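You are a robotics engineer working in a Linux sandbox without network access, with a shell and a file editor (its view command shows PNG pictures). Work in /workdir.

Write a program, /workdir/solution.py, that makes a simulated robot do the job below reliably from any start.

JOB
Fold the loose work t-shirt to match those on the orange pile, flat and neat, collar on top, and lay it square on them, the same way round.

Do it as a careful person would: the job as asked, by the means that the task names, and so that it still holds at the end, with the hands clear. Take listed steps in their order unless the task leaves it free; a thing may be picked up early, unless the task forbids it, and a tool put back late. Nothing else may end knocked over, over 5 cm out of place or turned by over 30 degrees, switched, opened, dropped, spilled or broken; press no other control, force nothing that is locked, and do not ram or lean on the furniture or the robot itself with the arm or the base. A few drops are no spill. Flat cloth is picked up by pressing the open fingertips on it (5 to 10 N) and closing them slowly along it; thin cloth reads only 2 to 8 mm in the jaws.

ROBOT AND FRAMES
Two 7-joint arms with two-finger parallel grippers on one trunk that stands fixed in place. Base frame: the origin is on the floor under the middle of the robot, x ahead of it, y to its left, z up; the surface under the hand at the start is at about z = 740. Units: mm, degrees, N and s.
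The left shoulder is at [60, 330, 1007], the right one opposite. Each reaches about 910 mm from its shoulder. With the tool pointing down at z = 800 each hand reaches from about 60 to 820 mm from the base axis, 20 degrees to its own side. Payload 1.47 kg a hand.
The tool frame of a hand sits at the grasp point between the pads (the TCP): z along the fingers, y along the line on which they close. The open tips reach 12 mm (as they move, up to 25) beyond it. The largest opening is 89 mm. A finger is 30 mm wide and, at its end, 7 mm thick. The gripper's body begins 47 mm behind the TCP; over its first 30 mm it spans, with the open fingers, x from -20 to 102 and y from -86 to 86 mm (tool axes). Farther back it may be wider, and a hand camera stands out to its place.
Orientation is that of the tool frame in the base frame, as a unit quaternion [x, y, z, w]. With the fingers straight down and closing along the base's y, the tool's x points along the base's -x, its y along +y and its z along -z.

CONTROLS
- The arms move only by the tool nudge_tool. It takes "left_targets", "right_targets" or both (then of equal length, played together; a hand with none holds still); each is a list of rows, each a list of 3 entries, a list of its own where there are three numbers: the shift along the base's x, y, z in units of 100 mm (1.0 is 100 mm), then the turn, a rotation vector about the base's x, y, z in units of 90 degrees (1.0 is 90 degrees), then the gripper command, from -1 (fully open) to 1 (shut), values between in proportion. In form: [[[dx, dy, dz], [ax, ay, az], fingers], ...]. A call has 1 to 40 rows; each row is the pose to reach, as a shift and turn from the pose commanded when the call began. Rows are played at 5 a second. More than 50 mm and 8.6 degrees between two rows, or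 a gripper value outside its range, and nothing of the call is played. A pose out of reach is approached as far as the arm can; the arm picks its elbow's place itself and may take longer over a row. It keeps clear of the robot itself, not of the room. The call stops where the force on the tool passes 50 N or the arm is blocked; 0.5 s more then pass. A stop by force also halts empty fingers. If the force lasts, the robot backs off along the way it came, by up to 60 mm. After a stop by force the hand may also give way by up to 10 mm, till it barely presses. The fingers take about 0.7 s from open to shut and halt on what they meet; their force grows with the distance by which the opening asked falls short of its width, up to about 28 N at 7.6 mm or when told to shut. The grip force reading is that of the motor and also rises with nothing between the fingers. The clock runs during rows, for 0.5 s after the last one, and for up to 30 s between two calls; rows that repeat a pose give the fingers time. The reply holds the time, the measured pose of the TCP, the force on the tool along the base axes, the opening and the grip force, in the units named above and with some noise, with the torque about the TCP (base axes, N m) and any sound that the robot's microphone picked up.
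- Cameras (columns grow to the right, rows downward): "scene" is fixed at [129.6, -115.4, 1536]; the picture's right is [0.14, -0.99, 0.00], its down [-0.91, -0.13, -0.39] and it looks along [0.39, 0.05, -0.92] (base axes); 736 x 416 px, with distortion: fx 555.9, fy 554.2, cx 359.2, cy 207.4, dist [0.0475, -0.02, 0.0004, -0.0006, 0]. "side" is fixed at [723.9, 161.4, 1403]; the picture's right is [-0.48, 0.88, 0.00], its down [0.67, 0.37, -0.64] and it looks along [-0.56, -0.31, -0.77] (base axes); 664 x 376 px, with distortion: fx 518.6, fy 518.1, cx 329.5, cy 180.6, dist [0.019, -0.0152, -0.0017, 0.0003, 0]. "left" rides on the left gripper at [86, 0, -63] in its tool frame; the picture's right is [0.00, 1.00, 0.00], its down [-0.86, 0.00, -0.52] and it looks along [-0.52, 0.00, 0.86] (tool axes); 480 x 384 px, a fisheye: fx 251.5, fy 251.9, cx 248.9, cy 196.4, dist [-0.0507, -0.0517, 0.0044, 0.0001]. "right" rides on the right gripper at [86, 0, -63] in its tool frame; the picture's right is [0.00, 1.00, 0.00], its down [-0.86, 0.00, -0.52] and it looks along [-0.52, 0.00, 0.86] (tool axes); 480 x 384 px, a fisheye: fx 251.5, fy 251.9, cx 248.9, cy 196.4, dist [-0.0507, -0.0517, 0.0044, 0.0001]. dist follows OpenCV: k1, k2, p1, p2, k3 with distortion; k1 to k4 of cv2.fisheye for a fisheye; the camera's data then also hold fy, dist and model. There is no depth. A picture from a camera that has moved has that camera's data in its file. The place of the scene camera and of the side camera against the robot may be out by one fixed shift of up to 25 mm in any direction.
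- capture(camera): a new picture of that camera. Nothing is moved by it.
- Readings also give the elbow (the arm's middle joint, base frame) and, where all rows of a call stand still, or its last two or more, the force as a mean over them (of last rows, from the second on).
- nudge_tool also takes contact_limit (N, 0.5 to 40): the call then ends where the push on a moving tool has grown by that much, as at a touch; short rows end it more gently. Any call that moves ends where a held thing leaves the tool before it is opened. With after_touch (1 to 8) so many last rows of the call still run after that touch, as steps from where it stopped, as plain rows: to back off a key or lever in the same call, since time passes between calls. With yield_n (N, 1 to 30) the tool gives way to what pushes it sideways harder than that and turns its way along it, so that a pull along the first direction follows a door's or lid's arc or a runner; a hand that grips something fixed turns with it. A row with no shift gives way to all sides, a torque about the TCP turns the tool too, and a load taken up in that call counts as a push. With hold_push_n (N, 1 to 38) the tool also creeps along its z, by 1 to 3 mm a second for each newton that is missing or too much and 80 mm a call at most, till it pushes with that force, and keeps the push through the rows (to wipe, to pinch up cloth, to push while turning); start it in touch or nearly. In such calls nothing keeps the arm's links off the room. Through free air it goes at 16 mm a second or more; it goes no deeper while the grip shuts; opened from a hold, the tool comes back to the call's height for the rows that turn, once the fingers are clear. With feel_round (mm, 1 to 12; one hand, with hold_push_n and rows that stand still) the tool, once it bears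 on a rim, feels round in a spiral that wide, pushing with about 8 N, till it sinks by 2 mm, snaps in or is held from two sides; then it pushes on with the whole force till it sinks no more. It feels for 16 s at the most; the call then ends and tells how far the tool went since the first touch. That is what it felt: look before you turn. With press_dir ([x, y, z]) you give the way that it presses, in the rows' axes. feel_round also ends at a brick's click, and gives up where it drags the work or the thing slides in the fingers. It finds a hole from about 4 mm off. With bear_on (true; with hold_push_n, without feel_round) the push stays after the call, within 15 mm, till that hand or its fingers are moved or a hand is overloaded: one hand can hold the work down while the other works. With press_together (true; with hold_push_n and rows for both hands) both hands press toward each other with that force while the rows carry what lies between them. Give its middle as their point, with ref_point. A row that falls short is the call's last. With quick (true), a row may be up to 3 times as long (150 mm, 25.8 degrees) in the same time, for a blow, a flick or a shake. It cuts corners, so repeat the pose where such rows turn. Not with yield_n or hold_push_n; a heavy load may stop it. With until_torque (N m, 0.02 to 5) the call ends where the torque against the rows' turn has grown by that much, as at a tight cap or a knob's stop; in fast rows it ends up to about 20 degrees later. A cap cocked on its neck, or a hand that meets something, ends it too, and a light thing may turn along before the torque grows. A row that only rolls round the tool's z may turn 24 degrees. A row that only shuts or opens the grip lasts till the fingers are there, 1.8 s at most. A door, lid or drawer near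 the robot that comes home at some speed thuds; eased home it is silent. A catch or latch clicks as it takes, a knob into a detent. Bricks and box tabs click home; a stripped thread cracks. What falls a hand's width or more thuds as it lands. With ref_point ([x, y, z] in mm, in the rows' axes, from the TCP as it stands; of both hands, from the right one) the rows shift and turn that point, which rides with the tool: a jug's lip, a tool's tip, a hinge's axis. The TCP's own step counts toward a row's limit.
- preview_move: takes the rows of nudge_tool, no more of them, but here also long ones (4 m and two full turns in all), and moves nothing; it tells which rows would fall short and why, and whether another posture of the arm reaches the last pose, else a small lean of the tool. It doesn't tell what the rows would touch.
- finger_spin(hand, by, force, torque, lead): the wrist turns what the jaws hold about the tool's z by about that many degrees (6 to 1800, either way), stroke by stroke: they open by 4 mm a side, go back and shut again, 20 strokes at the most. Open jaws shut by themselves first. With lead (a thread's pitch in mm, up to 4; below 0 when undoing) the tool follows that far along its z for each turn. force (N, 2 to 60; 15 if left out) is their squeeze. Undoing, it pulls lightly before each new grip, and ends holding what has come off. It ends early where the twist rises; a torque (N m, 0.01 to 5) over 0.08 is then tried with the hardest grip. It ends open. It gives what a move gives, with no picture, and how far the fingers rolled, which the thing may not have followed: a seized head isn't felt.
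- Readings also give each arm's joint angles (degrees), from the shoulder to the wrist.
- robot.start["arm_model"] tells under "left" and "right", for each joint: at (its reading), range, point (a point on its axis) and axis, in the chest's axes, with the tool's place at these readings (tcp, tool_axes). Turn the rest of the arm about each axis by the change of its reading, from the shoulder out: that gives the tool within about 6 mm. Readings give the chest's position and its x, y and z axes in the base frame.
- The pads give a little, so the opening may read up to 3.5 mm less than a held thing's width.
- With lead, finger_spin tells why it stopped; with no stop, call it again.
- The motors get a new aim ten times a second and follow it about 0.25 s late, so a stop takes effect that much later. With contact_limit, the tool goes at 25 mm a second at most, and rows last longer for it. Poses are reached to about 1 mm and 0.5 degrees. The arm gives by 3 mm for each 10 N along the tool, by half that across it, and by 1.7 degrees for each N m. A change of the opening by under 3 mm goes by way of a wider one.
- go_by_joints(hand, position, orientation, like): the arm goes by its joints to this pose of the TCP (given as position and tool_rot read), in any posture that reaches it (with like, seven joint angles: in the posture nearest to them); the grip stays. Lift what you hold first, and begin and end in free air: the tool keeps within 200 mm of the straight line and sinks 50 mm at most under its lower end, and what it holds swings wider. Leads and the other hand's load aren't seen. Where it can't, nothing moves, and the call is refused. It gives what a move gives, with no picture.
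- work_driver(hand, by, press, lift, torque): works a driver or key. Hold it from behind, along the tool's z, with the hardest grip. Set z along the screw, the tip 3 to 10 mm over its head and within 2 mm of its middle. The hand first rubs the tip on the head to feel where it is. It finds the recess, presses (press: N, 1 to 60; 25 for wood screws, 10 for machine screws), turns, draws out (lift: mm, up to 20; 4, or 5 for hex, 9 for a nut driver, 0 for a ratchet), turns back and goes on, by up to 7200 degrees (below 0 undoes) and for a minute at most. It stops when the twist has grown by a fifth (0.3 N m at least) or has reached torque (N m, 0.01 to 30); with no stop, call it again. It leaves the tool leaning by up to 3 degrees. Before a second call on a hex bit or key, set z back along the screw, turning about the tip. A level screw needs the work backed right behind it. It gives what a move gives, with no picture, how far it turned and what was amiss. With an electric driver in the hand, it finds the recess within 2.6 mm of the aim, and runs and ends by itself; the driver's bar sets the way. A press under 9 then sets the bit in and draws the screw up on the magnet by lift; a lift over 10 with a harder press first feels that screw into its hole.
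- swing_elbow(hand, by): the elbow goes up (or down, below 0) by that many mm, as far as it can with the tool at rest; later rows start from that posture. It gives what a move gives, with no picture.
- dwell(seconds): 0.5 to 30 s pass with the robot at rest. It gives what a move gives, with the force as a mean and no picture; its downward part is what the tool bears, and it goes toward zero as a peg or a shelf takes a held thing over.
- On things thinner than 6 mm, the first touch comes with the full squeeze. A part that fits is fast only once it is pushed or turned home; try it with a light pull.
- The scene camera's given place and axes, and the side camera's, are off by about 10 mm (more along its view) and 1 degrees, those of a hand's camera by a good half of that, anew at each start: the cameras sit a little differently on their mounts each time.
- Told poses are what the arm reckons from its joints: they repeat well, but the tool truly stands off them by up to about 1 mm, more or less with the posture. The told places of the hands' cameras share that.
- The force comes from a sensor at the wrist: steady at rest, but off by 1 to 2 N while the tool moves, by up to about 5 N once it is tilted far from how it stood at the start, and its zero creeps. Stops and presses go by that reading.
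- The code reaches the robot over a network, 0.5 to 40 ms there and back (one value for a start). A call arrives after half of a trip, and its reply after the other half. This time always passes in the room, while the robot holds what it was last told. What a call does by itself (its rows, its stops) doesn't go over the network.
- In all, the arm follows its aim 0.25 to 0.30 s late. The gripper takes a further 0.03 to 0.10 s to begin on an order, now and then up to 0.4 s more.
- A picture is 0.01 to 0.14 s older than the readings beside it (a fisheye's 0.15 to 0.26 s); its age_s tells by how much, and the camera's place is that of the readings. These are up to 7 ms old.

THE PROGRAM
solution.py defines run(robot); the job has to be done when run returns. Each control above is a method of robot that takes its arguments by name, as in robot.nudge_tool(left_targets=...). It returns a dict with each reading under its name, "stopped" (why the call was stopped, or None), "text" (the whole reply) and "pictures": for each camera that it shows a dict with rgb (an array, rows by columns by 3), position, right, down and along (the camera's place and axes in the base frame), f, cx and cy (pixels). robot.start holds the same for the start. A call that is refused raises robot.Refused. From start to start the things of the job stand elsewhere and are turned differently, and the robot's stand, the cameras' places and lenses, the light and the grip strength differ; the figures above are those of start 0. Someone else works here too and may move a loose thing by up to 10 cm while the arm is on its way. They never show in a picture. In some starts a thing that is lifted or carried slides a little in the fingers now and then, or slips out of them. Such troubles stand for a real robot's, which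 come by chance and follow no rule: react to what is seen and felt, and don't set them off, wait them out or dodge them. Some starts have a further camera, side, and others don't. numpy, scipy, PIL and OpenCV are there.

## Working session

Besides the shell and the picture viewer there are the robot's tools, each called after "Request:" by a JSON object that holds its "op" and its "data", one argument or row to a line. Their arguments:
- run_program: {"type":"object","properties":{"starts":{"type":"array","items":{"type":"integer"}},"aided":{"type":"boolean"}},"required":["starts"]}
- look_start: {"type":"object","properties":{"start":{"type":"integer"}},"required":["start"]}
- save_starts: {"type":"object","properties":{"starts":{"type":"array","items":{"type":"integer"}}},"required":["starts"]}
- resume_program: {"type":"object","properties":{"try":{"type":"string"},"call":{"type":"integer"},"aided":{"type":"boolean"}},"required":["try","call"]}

Start 0 reads:
clock: 0.0
left_position: [369.7, 129.5, 1077.7]
left_tool_rot: [0.0, 1.0, 0.0, 0.0]
left_contact_force: [0.0, 0.0, 0.0]
left_moment: [0.0, 0.0, 0.0]
left_gripper_width: 88.8
left_finger_force: 0.1
left_joint angles: [61.1, -23.3, -22.5, 119.6, -8.8, 82.2, -138.5]
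left_elbow: [43.0, 402.1, 1295.1]
right_position: [423.5, -186.7, 1078.0]
right_tool_rot: [0.0, 1.0, 0.0, 0.001]
right_contact_force: [0.0, 0.0, 0.0]
right_moment: [0.0, 0.0, 0.0]
right_gripper_width: 88.8
right_finger_force: 0.1
right_joint angles: [82.3, -28.2, -47.2, 115.3, -20.4, 85.0, -139.5]
right_elbow: [84.0, -441.1, 1282.1]
chest position: [-0.2, 0.3, 1006.9]
chest axes: [[1.0, 0.0004, 0.0], [-0.0004, 1.0, 0.0], [0.0, 0.0, 1.0]]
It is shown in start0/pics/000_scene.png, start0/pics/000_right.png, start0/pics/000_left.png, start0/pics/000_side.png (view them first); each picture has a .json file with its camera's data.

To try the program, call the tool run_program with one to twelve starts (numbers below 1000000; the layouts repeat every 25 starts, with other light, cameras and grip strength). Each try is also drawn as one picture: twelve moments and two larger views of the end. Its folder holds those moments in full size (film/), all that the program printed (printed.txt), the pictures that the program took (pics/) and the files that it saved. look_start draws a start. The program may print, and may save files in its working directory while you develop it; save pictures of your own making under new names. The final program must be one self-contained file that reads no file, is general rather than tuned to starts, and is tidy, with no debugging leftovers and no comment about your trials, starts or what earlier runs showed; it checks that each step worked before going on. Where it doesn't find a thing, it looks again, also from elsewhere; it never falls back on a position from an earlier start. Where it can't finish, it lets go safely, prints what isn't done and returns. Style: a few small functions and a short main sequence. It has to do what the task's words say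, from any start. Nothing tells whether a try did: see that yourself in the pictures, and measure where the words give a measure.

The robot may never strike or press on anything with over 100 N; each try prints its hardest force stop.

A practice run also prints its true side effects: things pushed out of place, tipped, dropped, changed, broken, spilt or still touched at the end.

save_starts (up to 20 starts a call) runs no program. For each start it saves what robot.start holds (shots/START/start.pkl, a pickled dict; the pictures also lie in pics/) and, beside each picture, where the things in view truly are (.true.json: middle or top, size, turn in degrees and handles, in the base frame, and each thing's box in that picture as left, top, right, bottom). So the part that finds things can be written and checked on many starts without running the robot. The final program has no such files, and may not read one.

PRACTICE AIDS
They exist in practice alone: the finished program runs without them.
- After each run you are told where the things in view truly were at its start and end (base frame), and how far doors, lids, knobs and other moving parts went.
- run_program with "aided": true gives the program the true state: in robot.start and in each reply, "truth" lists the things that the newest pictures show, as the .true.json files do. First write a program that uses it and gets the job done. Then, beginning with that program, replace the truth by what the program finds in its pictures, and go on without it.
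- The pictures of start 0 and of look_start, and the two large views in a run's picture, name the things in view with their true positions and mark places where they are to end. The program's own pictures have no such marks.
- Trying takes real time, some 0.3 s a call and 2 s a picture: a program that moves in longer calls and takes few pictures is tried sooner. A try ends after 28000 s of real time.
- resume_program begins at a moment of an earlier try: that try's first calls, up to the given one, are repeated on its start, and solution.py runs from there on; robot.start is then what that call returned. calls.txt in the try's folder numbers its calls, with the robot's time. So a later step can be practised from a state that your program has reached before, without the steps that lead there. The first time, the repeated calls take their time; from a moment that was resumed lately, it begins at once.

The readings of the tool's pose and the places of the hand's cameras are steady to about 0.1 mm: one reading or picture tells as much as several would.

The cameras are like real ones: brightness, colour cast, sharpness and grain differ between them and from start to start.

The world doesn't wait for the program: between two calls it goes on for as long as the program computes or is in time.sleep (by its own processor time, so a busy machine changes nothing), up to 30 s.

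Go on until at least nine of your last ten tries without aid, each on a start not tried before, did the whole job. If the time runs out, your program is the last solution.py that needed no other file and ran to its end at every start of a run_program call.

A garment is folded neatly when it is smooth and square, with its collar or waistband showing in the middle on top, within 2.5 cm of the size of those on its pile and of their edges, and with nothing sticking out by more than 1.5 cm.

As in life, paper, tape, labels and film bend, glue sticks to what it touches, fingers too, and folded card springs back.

```bash
cd /workdir; ls -laR . | head -50; cat start0/pics/*.json; nproc; free -g; python3 -c "import cv2, scipy, numpy; print(cv2.__version__, scipy.__version__, numpy.__version__)"
```

```text
.:
total 16
drwxr-xr-x  4 agent agent 4096 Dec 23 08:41 .
drwxr-xr-x 22 root  root  4096 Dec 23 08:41 ..
drwxr-xr-x  2 agent agent 4096 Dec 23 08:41 pics
drwxr-xr-x  3 agent agent 4096 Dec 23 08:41 start0

./pics:
total 8
drwxr-xr-x 2 agent agent 4096 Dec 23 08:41 .
drwxr-xr-x 4 agent agent 4096 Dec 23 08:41 ..

./start0:
total 12
drwxr-xr-x 3 agent agent 4096 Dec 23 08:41 .
drwxr-xr-x 4 agent agent 4096 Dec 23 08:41 ..
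drwxr-xr-x 2 agent agent 4096 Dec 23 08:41 pics

./start0/pics:
total 1212
drwxr-xr-x 2 agent agent   4096 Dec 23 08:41 .
drwxr-xr-x 3 agent agent   4096 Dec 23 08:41 ..
-rw-r--r-- 1 agent agent    268 Jan  1  1970 000_left.json
-rw-r--r-- 1 agent agent 197436 Jan  1  1970 000_left.png
-rw-r--r-- 1 agent agent    268 Jan  1  1970 000_right.json
-rw-r--r-- 1 agent agent 228648 Jan  1  1970 000_right.png
-rw-r--r-- 1 agent agent    273 Jan  1  1970 000_scene.json
-rw-r--r-- 1 agent agent 454573 Jan  1  1970 000_scene.png
-rw-r--r-- 1 agent agent    274 Jan  1  1970 000_side.json
-rw-r--r-- 1 agent agent 331253 Jan  1  1970 000_side.png
{"position": [282.8, 128.9, 1141.1], "right": [0.0002, 1.0, 0.0026], "down": [0.8554, -0.0016, 0.518], "along": [0.518, 0.0021, -0.8554], "f": 251.5, "cx": 248.9, "cy": 196.4, "fy": 251.9, "dist": [-0.0507, -0.0517, 0.0044, 0.0001], "model": "fisheye", "age_s": 0.174}{"position": [337.0, -186.1, 1141.8], "right": [0.0009, 1.0, 0.0018], "down": [0.8548, -0.0017, 0.519], "along": [0.519, 0.001, -0.8548], "f": 251.5, "cx": 248.9, "cy": 196.4, "fy": 251.9, "dist": [-0.0507, -0.0517, 0.0044, 0.0001], "model": "fisheye", "age_s": 0.242}{"position": [129.6, -115.4, 1536.0], "right": [0.138, -0.9904, 0.0], "down": [-0.9109, -0.1269, -0.3926], "along": [0.3889, 0.0542, -0.9197], "f": 555.9, "cx": 359.2, "cy": 207.4, "fy": 554.2, "dist": [0.0475, -0.02, 0.0004, -0.0006, 0], "model": "radial", "age_s": 0.116}{"position": [723.9, 161.4, 1403.0], "right": [-0.4813, 0.8766, 0.0], "down": [0.6726, 0.3693, -0.6412], "along": [-0.5621, -0.3086, -0.7674], "f": 518.6, "cx": 329.5, "cy": 180.6, "fy": 518.1, "dist": [0.019, -0.0152, -0.0017, 0.0003, 0], "model": "radial", "age_s": 0.112}2
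               total        used        free      shared  buff/cache   available
Mem:               3           0           3           0           0           3
Swap:              0           0           0
4.12.0 1.16.1 2.3.5
```

View /workdir/start0/pics/000_scene.png

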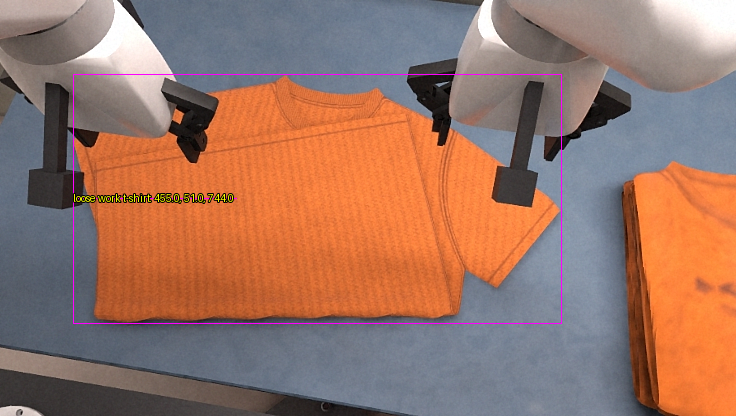

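View /workdir/start0/pics/000_side.png

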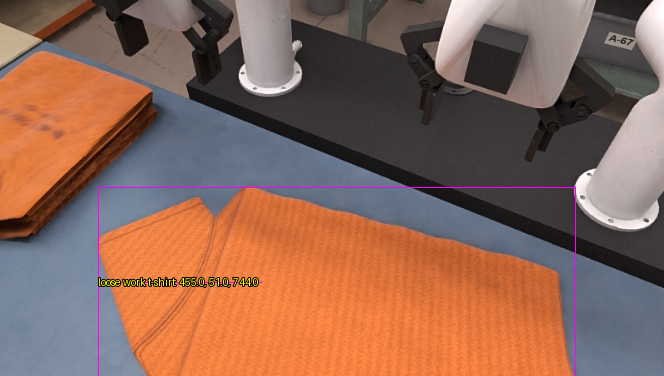

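View /workdir/start0/pics/000_left.png

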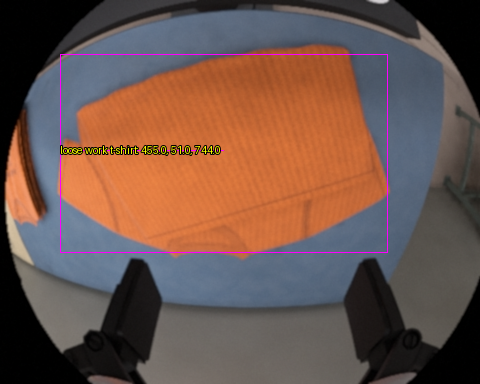

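View /workdir/start0/pics/000_right.png

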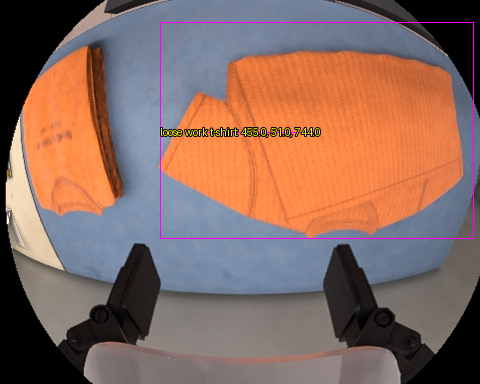

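Request:
{"op": "save_starts", "data": {
  "starts": [0,1,2,3,4,5,6,7,8,9,10,11,12]
}}

```text
shots/0: start.pkl, pics/000_scene.true.json, pics/000_right.true.json, pics/000_left.true.json, pics/000_side.true.json
shots/1: start.pkl, pics/000_scene.true.json, pics/000_right.true.json, pics/000_left.true.json, pics/000_side.true.json
shots/2: start.pkl, pics/000_scene.true.json, pics/000_right.true.json, pics/000_left.true.json, pics/000_side.true.json
shots/3: start.pkl, pics/000_scene.true.json, pics/000_right.true.json, pics/000_left.true.json, pics/000_side.true.json
shots/4: start.pkl, pics/000_scene.true.json, pics/000_right.true.json, pics/000_left.true.json, pics/000_side.true.json
shots/5: start.pkl, pics/000_scene.true.json, pics/000_right.true.json, pics/000_left.true.json, pics/000_side.true.json
shots/6: start.pkl, pics/000_scene.true.json, pics/000_right.true.json, pics/000_left.true.json, pics/000_side.true.json
shots/7: start.pkl, pics/000_scene.true.json, pics/000_right.true.json, pics/000_left.true.json, pics/000_side.true.json
shots/8: start.pkl, pics/000_scene.true.json, pics/000_right.true.json, pics/000_left.true.json, pics/000_side.true.json
shots/9: start.pkl, pics/000_scene.true.json, pics/000_right.true.json, pics/000_left.true.json, pics/000_side.true.json
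shots/10: start.pkl, pics/000_scene.true.json, pics/000_right.true.json, pics/000_left.true.json, pics/000_side.true.json
shots/11: start.pkl, pics/000_scene.true.json, pics/000_right.true.json, pics/000_left.true.json, pics/000_side.true.json
shots/12: start.pkl, pics/000_scene.true.json, pics/000_right.true.json, pics/000_left.true.json, pics/000_side.true.json
```

Request:
{"op": "look_start", "data": {
  "start": 1
}}

```text
clock: 0.0
left_position: [428.7, 173.3, 1066.2]
left_tool_rot: [0.002, 1.0, 0.0, -0.001]
left_contact_force: [0.0, 0.0, 0.0]
left_moment: [0.0, 0.0, 0.0]
left_gripper_width: 88.8
left_finger_force: 0.0
left_joint angles: [39.3, -15.7, -14.1, 116.3, -3.8, 79.0, -153.6]
left_elbow: [45.0, 358.9, 1303.0]
right_position: [442.7, -134.7, 999.2]
right_tool_rot: [0.001, 1.0, -0.001, -0.001]
right_contact_force: [0.0, 0.0, 0.0]
right_moment: [0.0, 0.0, 0.0]
right_gripper_width: 88.8
right_finger_force: 0.1
right_joint angles: [53.1, -9.5, -24.4, 120.9, -4.3, 68.0, -149.3]
right_elbow: [76.9, -344.0, 1303.9]
chest position: [0.0, 0.2, 1007.1]
chest axes: [[1.0, 0.0, 0.0], [0.0, 1.0, 0.0], [0.0, 0.0, 1.0]]
pictures: runs/002_start1/pics/000_scene.png, runs/002_start1/pics/000_right.png, runs/002_start1/pics/000_left.png, runs/002_start1/pics/000_side.png
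```

Request:
{"op": "save_starts", "data": {
  "starts": [13,14,15,16,17,18,19,20,21,22,23,24]
}}

```text
shots/13: start.pkl, pics/000_scene.true.json, pics/000_right.true.json, pics/000_left.true.json, pics/000_side.true.json
shots/14: start.pkl, pics/000_scene.true.json, pics/000_right.true.json, pics/000_left.true.json, pics/000_side.true.json
shots/15: start.pkl, pics/000_scene.true.json, pics/000_right.true.json, pics/000_left.true.json, pics/000_side.true.json
shots/16: start.pkl, pics/000_scene.true.json, pics/000_right.true.json, pics/000_left.true.json, pics/000_side.true.json
shots/17: start.pkl, pics/000_scene.true.json, pics/000_right.true.json, pics/000_left.true.json, pics/000_side.true.json
shots/18: start.pkl, pics/000_scene.true.json, pics/000_right.true.json, pics/000_left.true.json, pics/000_side.true.json
shots/19: start.pkl, pics/000_scene.true.json, pics/000_right.true.json, pics/000_left.true.json, pics/000_side.true.json
shots/20: start.pkl, pics/000_scene.true.json, pics/000_right.true.json, pics/000_left.true.json, pics/000_side.true.json
shots/21: start.pkl, pics/000_scene.true.json, pics/000_right.true.json, pics/000_left.true.json, pics/000_side.true.json
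shots/22: start.pkl, pics/000_scene.true.json, pics/000_right.true.json, pics/000_left.true.json, pics/000_side.true.json
shots/23: start.pkl, pics/000_scene.true.json, pics/000_right.true.json, pics/000_left.true.json, pics/000_side.true.json
shots/24: start.pkl, pics/000_scene.true.json, pics/000_right.true.json, pics/000_left.true.json, pics/000_side.true.json
```

```bash
cd /workdir; ls shots/0 shots/0/pics; for i in 0 1 2; do for c in scene right left; do cat shots/$i/pics/000_$c.true.json; echo; done; done; python3 -c "
import pickle
s=pickle.load(open('shots/0/start.pkl','rb'))
for k,v in s.items():
    if k=='pictures':
        for c,p in v.items(): print(c,{a:(b if a!='rgb' else b.shape) for a,b in p.items()})
    else: print(k,v)
"
```

```text
shots/0:
pics
start.pkl

shots/0/pics:
000_left.json
000_left.png
000_left.true.json
000_right.json
000_right.png
000_right.true.json
000_scene.json
000_scene.png
000_scene.true.json
000_side.json
000_side.png
000_side.true.json
{"time_s": 0.0, "things": [{"name": "loose work t-shirt", "centre": [455.0, 51.0, 744.0], "corners": [[246.0, 277.0, 741.0], [380.0, -263.0, 743.0], [534.0, -328.0, 741.0], [511.0, 414.0, 742.0]], "top_z": 758.0, "own_corners": [[474.0, 364.0, 747.0], [642.0, -100.0, 746.0], [534.0, -328.0, 741.0], [531.0, 395.0, 741.0]], "lies_open": 0.64, "neck": [664.0, 34.0, 742.0], "box": [73, 74, 561, 323]}]}
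{"time_s": 0.0, "things": [{"name": "loose work t-shirt", "centre": [455.0, 51.0, 744.0], "corners": [[246.0, 277.0, 741.0], [380.0, -263.0, 743.0], [534.0, -328.0, 741.0], [511.0, 414.0, 742.0]], "top_z": 758.0, "own_corners": [[474.0, 364.0, 747.0], [642.0, -100.0, 746.0], [534.0, -328.0, 741.0], [531.0, 395.0, 741.0]], "lies_open": 0.64, "neck": [664.0, 34.0, 742.0], "box": [160, 22, 473, 238]}]}
{"time_s": 0.0, "things": [{"name": "loose work t-shirt", "centre": [455.0, 51.0, 744.0], "corners": [[246.0, 277.0, 741.0], [380.0, -263.0, 743.0], [534.0, -328.0, 741.0], [511.0, 414.0, 742.0]], "top_z": 758.0, "own_corners": [[474.0, 364.0, 747.0], [642.0, -100.0, 746.0], [534.0, -328.0, 741.0], [531.0, 395.0, 741.0]], "lies_open": 0.64, "neck": [664.0, 34.0, 742.0], "box": [60, 54, 387, 252]}]}
{"time_s": 0.0, "things": [{"name": "loose work t-shirt", "centre": [454.0, 44.0, 744.0], "corners": [[214.0, 236.0, 741.0], [427.0, -278.0, 743.0], [589.0, -320.0, 741.0], [456.0, 411.0, 742.0]], "top_z": 758.0, "own_corners": [[427.0, 357.0, 747.0], [662.0, -78.0, 746.0], [589.0, -320.0, 741.0], [478.0, 396.0, 741.0]], "lies_open": 0.64, "neck": [664.0, 58.0, 742.0], "box": [163, 62, 635, 311]}]}
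{"time_s": 0.0, "things": [{"name": "loose work t-shirt", "centre": [454.0, 44.0, 744.0], "corners": [[214.0, 236.0, 741.0], [427.0, -278.0, 743.0], [589.0, -320.0, 741.0], [456.0, 411.0, 742.0]], "top_z": 758.0, "own_corners": [[427.0, 357.0, 747.0], [662.0, -78.0, 746.0], [589.0, -320.0, 741.0], [478.0, 396.0, 741.0]], "lies_open": 0.64, "neck": [664.0, 58.0, 742.0], "box": [135, -16, 487, 260]}]}
{"time_s": 0.0, "things": [{"name": "loose work t-shirt", "centre": [454.0, 44.0, 744.0], "corners": [[214.0, 236.0, 741.0], [427.0, -278.0, 743.0], [589.0, -320.0, 741.0], [456.0, 411.0, 742.0]], "top_z": 758.0, "own_corners": [[427.0, 357.0, 747.0], [662.0, -78.0, 746.0], [589.0, -320.0, 741.0], [478.0, 396.0, 741.0]], "lies_open": 0.64, "neck": [664.0, 58.0, 742.0], "box": [41, -1, 384, 239]}]}
{"time_s": 0.0, "things": [{"name": "loose work t-shirt", "centre": [451.0, 65.0, 744.0], "corners": [[245.0, 293.0, 741.0], [373.0, -248.0, 743.0], [526.0, -315.0, 741.0], [511.0, 427.0, 742.0]], "top_z": 758.0, "own_corners": [[474.0, 378.0, 747.0], [637.0, -88.0, 746.0], [526.0, -315.0, 741.0], [531.0, 409.0, 741.0]], "lies_open": 0.64, "neck": [660.0, 46.0, 742.0], "box": [138, 131, 645, 421]}]}
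{"time_s": 0.0, "things": [{"name": "loose work t-shirt", "centre": [451.0, 65.0, 744.0], "corners": [[245.0, 293.0, 741.0], [373.0, -248.0, 743.0], [526.0, -315.0, 741.0], [511.0, 427.0, 742.0]], "top_z": 758.0, "own_corners": [[474.0, 378.0, 747.0], [637.0, -88.0, 746.0], [526.0, -315.0, 741.0], [531.0, 409.0, 741.0]], "lies_open": 0.64, "neck": [660.0, 46.0, 742.0], "box": [145, 44, 461, 248]}]}
{"time_s": 0.0, "things": [{"name": "loose work t-shirt", "centre": [451.0, 65.0, 744.0], "corners": [[245.0, 293.0, 741.0], [373.0, -248.0, 743.0], [526.0, -315.0, 741.0], [511.0, 427.0, 742.0]], "top_z": 758.0, "own_corners": [[474.0, 378.0, 747.0], [637.0, -88.0, 746.0], [526.0, -315.0, 741.0], [531.0, 409.0, 741.0]], "lies_open": 0.64, "neck": [660.0, 46.0, 742.0], "box": [28, 7, 405, 255]}]}
stopped None
text clock: 0.0
left_position: [369.7, 129.5, 1077.7]
left_tool_rot: [0.0, 1.0, 0.0, 0.0]
left_contact_force: [0.0, 0.0, 0.0]
left_moment: [0.0, 0.0, 0.0]
left_gripper_width: 88.8
left_finger_force: 0.1
left_joint angles: [61.1, -23.3, -22.5, 119.6, -8.8, 82.2, -138.5]
left_elbow: [43.0, 402.1, 1295.1]
right_position: [423.5, -186.7, 1078.0]
right_tool_rot: [0.0, 1.0, 0.0, 0.001]
right_contact_force: [0.0, 0.0, 0.0]
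right_moment: [0.0, 0.0, 0.0]
right_gripper_width: 88.8
right_finger_force: 0.1
right_joint angles: [82.3, -28.2, -47.2, 115.3, -20.4, 85.0, -139.5]
right_elbow: [84.0, -441.1, 1282.1]
chest position: [-0.2, 0.3, 1006.9]
chest axes: [[1.0, 0.0004, 0.0], [-0.0004, 1.0, 0.0], [0.0, 0.0, 1.0]]
clock 0.0
left_position [369.7, 129.5, 1077.7]
left_tool_rot [0.0, 1.0, 0.0, 0.0]
left_contact_force [0.0, 0.0, 0.0]
left_moment [0.0, 0.0, 0.0]
left_gripper_width 88.8
left_finger_force 0.1
left_joint angles [61.1, -23.3, -22.5, 119.6, -8.8, 82.2, -138.5]
left_elbow [43.0, 402.1, 1295.1]
right_position [423.5, -186.7, 1078.0]
right_tool_rot [0.0, 1.0, 0.0, 0.001]
right_contact_force [0.0, 0.0, 0.0]
right_moment [0.0, 0.0, 0.0]
right_gripper_width 88.8
right_finger_force 0.1
right_joint angles [82.3, -28.2, -47.2, 115.3, -20.4, 85.0, -139.5]
right_elbow [84.0, -441.1, 1282.1]
chest position [-0.2, 0.3, 1006.9]
chest axes [[1.0, 0.0004, 0.0], [-0.0004, 1.0, 0.0], [0.0, 0.0, 1.0]]
scene {'position': array([ 129.6, -115.4, 1536. ]), 'right': array([ 0.138 , -0.9904,  0.    ]), 'down': array([-0.9109, -0.1269, -0.3926]), 'along': array([ 0.3889,  0.0542, -0.9197]), 'f': 555.9, 'cx': 359.2, 'cy': 207.4, 'fy': 554.2, 'dist': array([ 0.0475, -0.02  ,  0.0004, -0.0006,  0.    ]), 'model': 'radial', 'age_s': 0.116, 'rgb': (416, 736, 3)}
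right {'position': array([ 337. , -186.1, 1141.8]), 'right': array([9.0e-04, 1.0e+00, 1.8e-03]), 'down': array([ 0.8548, -0.0017,  0.519 ]), 'along': array([ 0.519 ,  0.001 , -0.8548]), 'f': 251.5, 'cx': 248.9, 'cy': 196.4, 'fy': 251.9, 'dist': array([-0.0507, -0.0517,  0.0044,  0.0001]), 'model': 'fisheye', 'age_s': 0.242, 'rgb': (384, 480, 3)}
left {'position': array([ 282.8,  128.9, 1141.1]), 'right': array([2.0e-04, 1.0e+00, 2.6e-03]), 'down': array([ 0.8554, -0.0016,  0.518 ]), 'along': array([ 0.518 ,  0.0021, -0.8554]), 'f': 251.5, 'cx': 248.9, 'cy': 196.4, 'fy': 251.9, 'dist': array([-0.0507, -0.0517,  0.0044,  0.0001]), 'model': 'fisheye', 'age_s': 0.174, 'rgb': (384, 480, 3)}
side {'position': array([ 723.9,  161.4, 1403. ]), 'right': array([-0.4813,  0.8766,  0.    ]), 'down': array([ 0.6726,  0.3693, -0.6412]), 'along': array([-0.5621, -0.3086, -0.7674]), 'f': 518.6, 'cx': 329.5, 'cy': 180.6, 'fy': 518.1, 'dist': array([ 0.019 , -0.0152, -0.0017,  0.0003,  0.    ]), 'model': 'radial', 'age_s': 0.112, 'rgb': (376, 664, 3)}
arm_model {'left': {'at': [61.09, -23.31, -22.47, 119.62, -8.8, 82.21, -138.5], 'range': [[-175.0, 175.0], [-116.0, 118.0], [-175.0, 175.0], [-3.0, 181.0], [-175.0, 175.0], [-95.0, 178.0], [-175.0, 175.0]], 'point': [[60.0, 330.0, 0.0], [60.0, 330.0, 0.0], [4.0, 431.5, 269.1], [43.1, 402.2, 288.3], [312.9, 179.3, 317.6], [312.9, 179.3, 317.6], [369.8, 129.0, 220.6]], 'axis': [[0.0, 0.0, -1.0], [0.8754, 0.4835, 0.0], [0.1913, -0.3463, -0.9184], [0.6392, 0.754, -0.1512], [-0.7421, 0.6563, 0.136], [0.6625, 0.749, 0.0003], [0.0001, -0.0005, 1.0]], 'slides': [False, False, False, False, False, False, False], 'tcp': [369.8, 129.1, 70.8], 'tool_axes': [[-1.0, -0.0002, 0.0001], [-0.0002, 1.0, 0.0005], [-0.0001, 0.0005, -1.0]]}, 'right': {'at': [82.25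, -28.18, -47.22, 115.31, -20.41, 84.99, -139.5], 'range': [[-175.0, 175.0], [-116.0, 118.0], [-175.0, 175.0], [-3.0, 181.0], [-175.0, 175.0], [-95.0, 178.0], [-175.0, 175.0]], 'point': [[60.0, -330.0, 0.0], [60.0, -330.0, 0.0], [41.4, -467.1, 258.3], [83.8, -441.1, 275.1], [365.6, -236.0, 317.7], [365.6, -236.0, 317.7], [423.5, -186.7, 220.8]], 'axis': [[0.0, 0.0, 1.0], [-0.9909, 0.1348, 0.0], [-0.0636, -0.4679, 0.8815], [-0.5857, 0.7327, 0.3466], [0.7577, 0.6468, -0.0869], [-0.6493, 0.7605, -0.0009], [0.0009, -0.0004, -1.0]], 'slides': [False, False, False, False, False, False, False], 'tcp': [423.6, -186.8, 71.0], 'tool_axes': [[-1.0, 0.0002, -0.0009], [0.0002, 1.0, -0.0004], [0.0009, -0.0004, -1.0]]}}
```

```bash
cd /workdir; mkdir -p dev; cat > dev/sheet.py <<'E'
import pickle, json, numpy as np, cv2
for cam,sz,n in (('scene',(368,208),5),('right',(360,288),5)):
    ims=[]
    for i in range(25):
        s=pickle.load(open(f'shots/{i}/start.pkl','rb'))
        im=cv2.resize(s['pictures'][cam]['rgb'][:,:,::-1],sz,interpolation=cv2.INTER_AREA).copy()
        cv2.putText(im,str(i),(5,20),0,0.7,(0,255,255),2)
        ims.append(im)
    cv2.imwrite(f'dev/sheet_{cam}.png',np.vstack([np.hstack(ims[r*5:r*5+5]) for r in range(5)]))
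for i in range(25):
    s=pickle.load(open(f'shots/{i}/start.pkl','rb'))
    t=json.load(open(f'shots/{i}/pics/000_scene.true.json'))['things']
    print(i,list(s['pictures']),s['left_position'],s['right_position'],s['chest position'],[(x['name'],x['centre'],x.get('neck'),x.get('own_corners'),x.get('lies_open'),x.get('top_z')) for x in t])
E
python3 dev/sheet.py
```

```text
0 ['scene', 'right', 'left', 'side'] [369.7, 129.5, 1077.7] [423.5, -186.7, 1078.0] [-0.2, 0.3, 1006.9] [('loose work t-shirt', [455.0, 51.0, 744.0], [664.0, 34.0, 742.0], [[474.0, 364.0, 747.0], [642.0, -100.0, 746.0], [534.0, -328.0, 741.0], [531.0, 395.0, 741.0]], 0.64, 758.0)]
1 ['scene', 'right', 'left', 'side'] [428.7, 173.3, 1066.2] [442.7, -134.7, 999.2] [0.0, 0.2, 1007.1] [('loose work t-shirt', [454.0, 44.0, 744.0], [664.0, 58.0, 742.0], [[427.0, 357.0, 747.0], [662.0, -78.0, 746.0], [589.0, -320.0, 741.0], [478.0, 396.0, 741.0]], 0.64, 758.0)]
2 ['scene', 'right', 'left', 'side'] [429.8, 171.2, 1001.0] [371.4, -124.4, 1083.3] [0.2, -0.1, 1006.9] [('loose work t-shirt', [451.0, 65.0, 744.0], [660.0, 46.0, 742.0], [[474.0, 378.0, 747.0], [637.0, -88.0, 746.0], [526.0, -315.0, 741.0], [531.0, 409.0, 741.0]], 0.64, 758.0)]
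3 ['scene', 'right', 'left', 'side'] [444.4, 129.2, 996.1] [401.1, -230.9, 1084.5] [-0.2, 0.1, 1007.0] [('loose work t-shirt', [468.0, 4.0, 744.0], [677.0, 13.0, 742.0], [[448.0, 318.0, 747.0], [672.0, -122.0, 746.0], [593.0, -362.0, 741.0], [501.0, 356.0, 741.0]], 0.64, 758.0)]
4 ['scene', 'right', 'left', 'side'] [413.5, 208.2, 1045.5] [413.5, -206.6, 1084.1] [-0.1, 0.1, 1007.0] [('loose work t-shirt', [478.0, 41.0, 744.0], [687.0, 39.0, 742.0], [[474.0, 355.0, 747.0], [676.0, -96.0, 746.0], [584.0, -332.0, 741.0], [529.0, 390.0, 741.0]], 0.64, 758.0)]
5 ['scene', 'right', 'left', 'side'] [492.2, 309.7, 1038.8] [446.5, -122.6, 981.2] [-0.1, 0.1, 1006.9] [('loose work t-shirt', [509.0, 132.0, 744.0], [715.0, 93.0, 742.0], [[560.0, 442.0, 747.0], [680.0, -38.0, 746.0], [548.0, -254.0, 741.0], [620.0, 467.0, 741.0]], 0.64, 758.0)]
6 ['scene', 'right', 'left', 'side'] [401.0, 352.4, 1074.2] [456.9, -73.5, 1010.8] [-0.1, 0.1, 1007.1] [('loose work t-shirt', [465.0, 151.0, 744.0], [674.0, 164.0, 742.0], [[439.0, 464.0, 747.0], [671.0, 28.0, 746.0], [596.0, -213.0, 741.0], [492.0, 503.0, 741.0]], 0.64, 758.0)]
7 ['scene', 'right', 'left', 'side'] [421.1, 296.5, 1051.7] [387.5, -56.3, 1071.2] [-0.0, 0.0, 1007.0] [('loose work t-shirt', [483.0, 162.0, 744.0], [686.0, 110.0, 742.0], [[555.0, 467.0, 747.0], [642.0, -19.0, 746.0], [497.0, -226.0, 741.0], [616.0, 488.0, 741.0]], 0.63, 758.0)]
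8 ['scene', 'right', 'left', 'side'] [369.1, 131.6, 1079.6] [507.3, -240.7, 988.4] [-0.1, 0.1, 1007.1] [('loose work t-shirt', [496.0, 30.0, 744.0], [706.0, 20.0, 742.0], [[505.0, 343.0, 747.0], [689.0, -115.0, 746.0], [588.0, -347.0, 741.0], [561.0, 376.0, 741.0]], 0.64, 758.0), ('folded orange t-shirt', [456.0, -574.0, 789.0], None, None, None, None), ('folded orange t-shirt', [465.0, -573.0, 769.0], None, None, None, None), ('folded orange t-shirt', [470.0, -565.0, 749.0], None, None, None, None)]
9 ['scene', 'right', 'left', 'side'] [369.4, 279.1, 1084.0] [446.1, -121.7, 1051.7] [-0.2, -0.0, 1007.1] [('loose work t-shirt', [484.0, 118.0, 744.0], [693.0, 101.0, 742.0], [[503.0, 431.0, 746.0], [671.0, -33.0, 746.0], [563.0, -262.0, 741.0], [560.0, 462.0, 741.0]], 0.64, 758.0)]
10 ['scene', 'right', 'left', 'side'] [407.5, 219.8, 1047.7] [422.6, -188.6, 1064.8] [-0.0, 0.1, 1007.0] [('loose work t-shirt', [442.0, 35.0, 744.0], [648.0, 1.0, 742.0], [[487.0, 346.0, 746.0], [616.0, -131.0, 746.0], [489.0, -350.0, 741.0], [546.0, 372.0, 741.0]], 0.64, 758.0)]
11 ['scene', 'right', 'left', 'side'] [377.9, 266.9, 1074.2] [460.4, -37.8, 1018.6] [-0.1, -0.1, 1007.0] [('loose work t-shirt', [520.0, 122.0, 744.0], [730.0, 116.0, 742.0], [[524.0, 436.0, 747.0], [715.0, -19.0, 746.0], [618.0, -253.0, 741.0], [579.0, 470.0, 741.0]], 0.64, 758.0)]
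12 ['scene', 'right', 'left', 'side'] [369.4, 128.1, 1082.3] [443.5, -132.4, 1038.3] [0.1, -0.0, 1007.1] [('loose work t-shirt', [454.0, 27.0, 744.0], [663.0, 6.0, 742.0], [[480.0, 340.0, 747.0], [638.0, -128.0, 746.0], [525.0, -354.0, 741.0], [538.0, 370.0, 741.0]], 0.64, 758.0)]
13 ['scene', 'right', 'left', 'side'] [489.7, 244.6, 1005.1] [432.2, -164.9, 1013.7] [0.1, -0.1, 1007.3] [('loose work t-shirt', [461.0, 23.0, 744.0], [670.0, 3.0, 742.0], [[485.0, 336.0, 747.0], [646.0, -131.0, 746.0], [535.0, -357.0, 741.0], [542.0, 366.0, 741.0]], 0.64, 758.0)]
14 ['scene', 'right', 'left', 'side'] [449.8, 287.2, 998.9] [386.5, -67.6, 1053.0] [0.0, 0.2, 1007.0] [('loose work t-shirt', [489.0, 100.0, 744.0], [696.0, 66.0, 742.0], [[534.0, 411.0, 747.0], [664.0, -66.0, 746.0], [537.0, -285.0, 741.0], [594.0, 437.0, 741.0]], 0.64, 758.0)]
15 ['scene', 'right', 'left', 'side'] [431.0, 168.3, 1062.9] [423.5, -187.5, 1060.3] [-0.1, -0.0, 1007.1] [('loose work t-shirt', [451.0, 79.0, 744.0], [661.0, 84.0, 742.0], [[437.0, 392.0, 747.0], [653.0, -52.0, 746.0], [570.0, -290.0, 741.0], [490.0, 429.0, 741.0]], 0.64, 758.0)]
16 ['scene', 'right', 'left', 'side'] [439.6, 223.2, 988.6] [438.3, -149.9, 1050.9] [-0.1, 0.0, 1007.0] [('loose work t-shirt', [426.0, 75.0, 744.0], [633.0, 50.0, 742.0], [[456.0, 388.0, 747.0], [607.0, -83.0, 746.0], [491.0, -307.0, 741.0], [514.0, 417.0, 741.0]], 0.64, 758.0)]
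17 ['scene', 'right', 'left', 'side'] [425.1, 182.7, 1026.8] [372.8, -118.8, 1083.8] [-0.2, -0.1, 1007.0] [('loose work t-shirt', [459.0, 69.0, 744.0], [668.0, 51.0, 742.0], [[480.0, 382.0, 747.0], [646.0, -83.0, 746.0], [536.0, -311.0, 741.0], [537.0, 413.0, 741.0]], 0.64, 758.0)]
18 ['scene', 'right', 'left', 'side'] [481.1, 230.7, 975.4] [424.5, -182.9, 1060.0] [-0.1, -0.0, 1007.0] [('loose work t-shirt', [450.0, 32.0, 744.0], [656.0, -3.0, 742.0], [[495.0, 342.0, 746.0], [623.0, -135.0, 746.0], [496.0, -353.0, 741.0], [555.0, 368.0, 741.0]], 0.64, 758.0)]
19 ['scene', 'right', 'left', 'side'] [580.7, 269.0, 1000.9] [374.2, -116.7, 1073.6] [-0.1, -0.1, 1007.0] [('loose work t-shirt', [486.0, 44.0, 744.0], [695.0, 25.0, 742.0], [[508.0, 357.0, 746.0], [672.0, -109.0, 746.0], [562.0, -336.0, 741.0], [565.0, 388.0, 741.0]], 0.64, 758.0)]
20 ['scene', 'right', 'left', 'side'] [410.5, 213.0, 1054.6] [438.7, -146.8, 1023.5] [-0.0, -0.1, 1006.9] [('loose work t-shirt', [433.0, 116.0, 744.0], [642.0, 100.0, 742.0], [[451.0, 429.0, 747.0], [621.0, -35.0, 746.0], [513.0, -263.0, 741.0], [508.0, 461.0, 741.0]], 0.64, 758.0), ('folded orange t-shirt', [423.0, -520.0, 789.0], None, None, None, None)]
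21 ['scene', 'right', 'left', 'side'] [432.0, 165.9, 998.4] [414.8, -204.9, 1070.9] [0.1, -0.1, 1007.1] [('loose work t-shirt', [436.0, 57.0, 744.0], [646.0, 59.0, 742.0], [[427.0, 371.0, 747.0], [637.0, -77.0, 746.0], [550.0, -314.0, 741.0], [481.0, 407.0, 741.0]], 0.64, 758.0)]
22 ['scene', 'right', 'left', 'side'] [366.5, 138.8, 1080.4] [418.0, -199.0, 1018.8] [0.2, -0.1, 1007.3] [('loose work t-shirt', [458.0, -18.0, 744.0], [667.0, -31.0, 742.0], [[469.0, 296.0, 747.0], [648.0, -165.0, 746.0], [545.0, -396.0, 741.0], [526.0, 328.0, 741.0]], 0.64, 758.0)]
23 ['scene', 'right', 'left', 'side'] [399.2, 234.6, 1080.6] [509.8, -61.2, 1043.1] [-0.1, -0.0, 1006.9] [('loose work t-shirt', [530.0, 119.0, 744.0], [739.0, 102.0, 742.0], [[550.0, 432.0, 747.0], [717.0, -32.0, 746.0], [608.0, -261.0, 741.0], [607.0, 463.0, 741.0]], 0.64, 758.0)]
24 ['scene', 'right', 'left', 'side'] [506.9, 194.0, 975.4] [420.6, -193.6, 1013.0] [0.0, -0.0, 1006.9] [('loose work t-shirt', [486.0, 67.0, 744.0], [692.0, 32.0, 742.0], [[532.0, 378.0, 747.0], [659.0, -100.0, 746.0], [531.0, -318.0, 741.0], [592.0, 403.0, 741.0]], 0.64, 758.0)]
```

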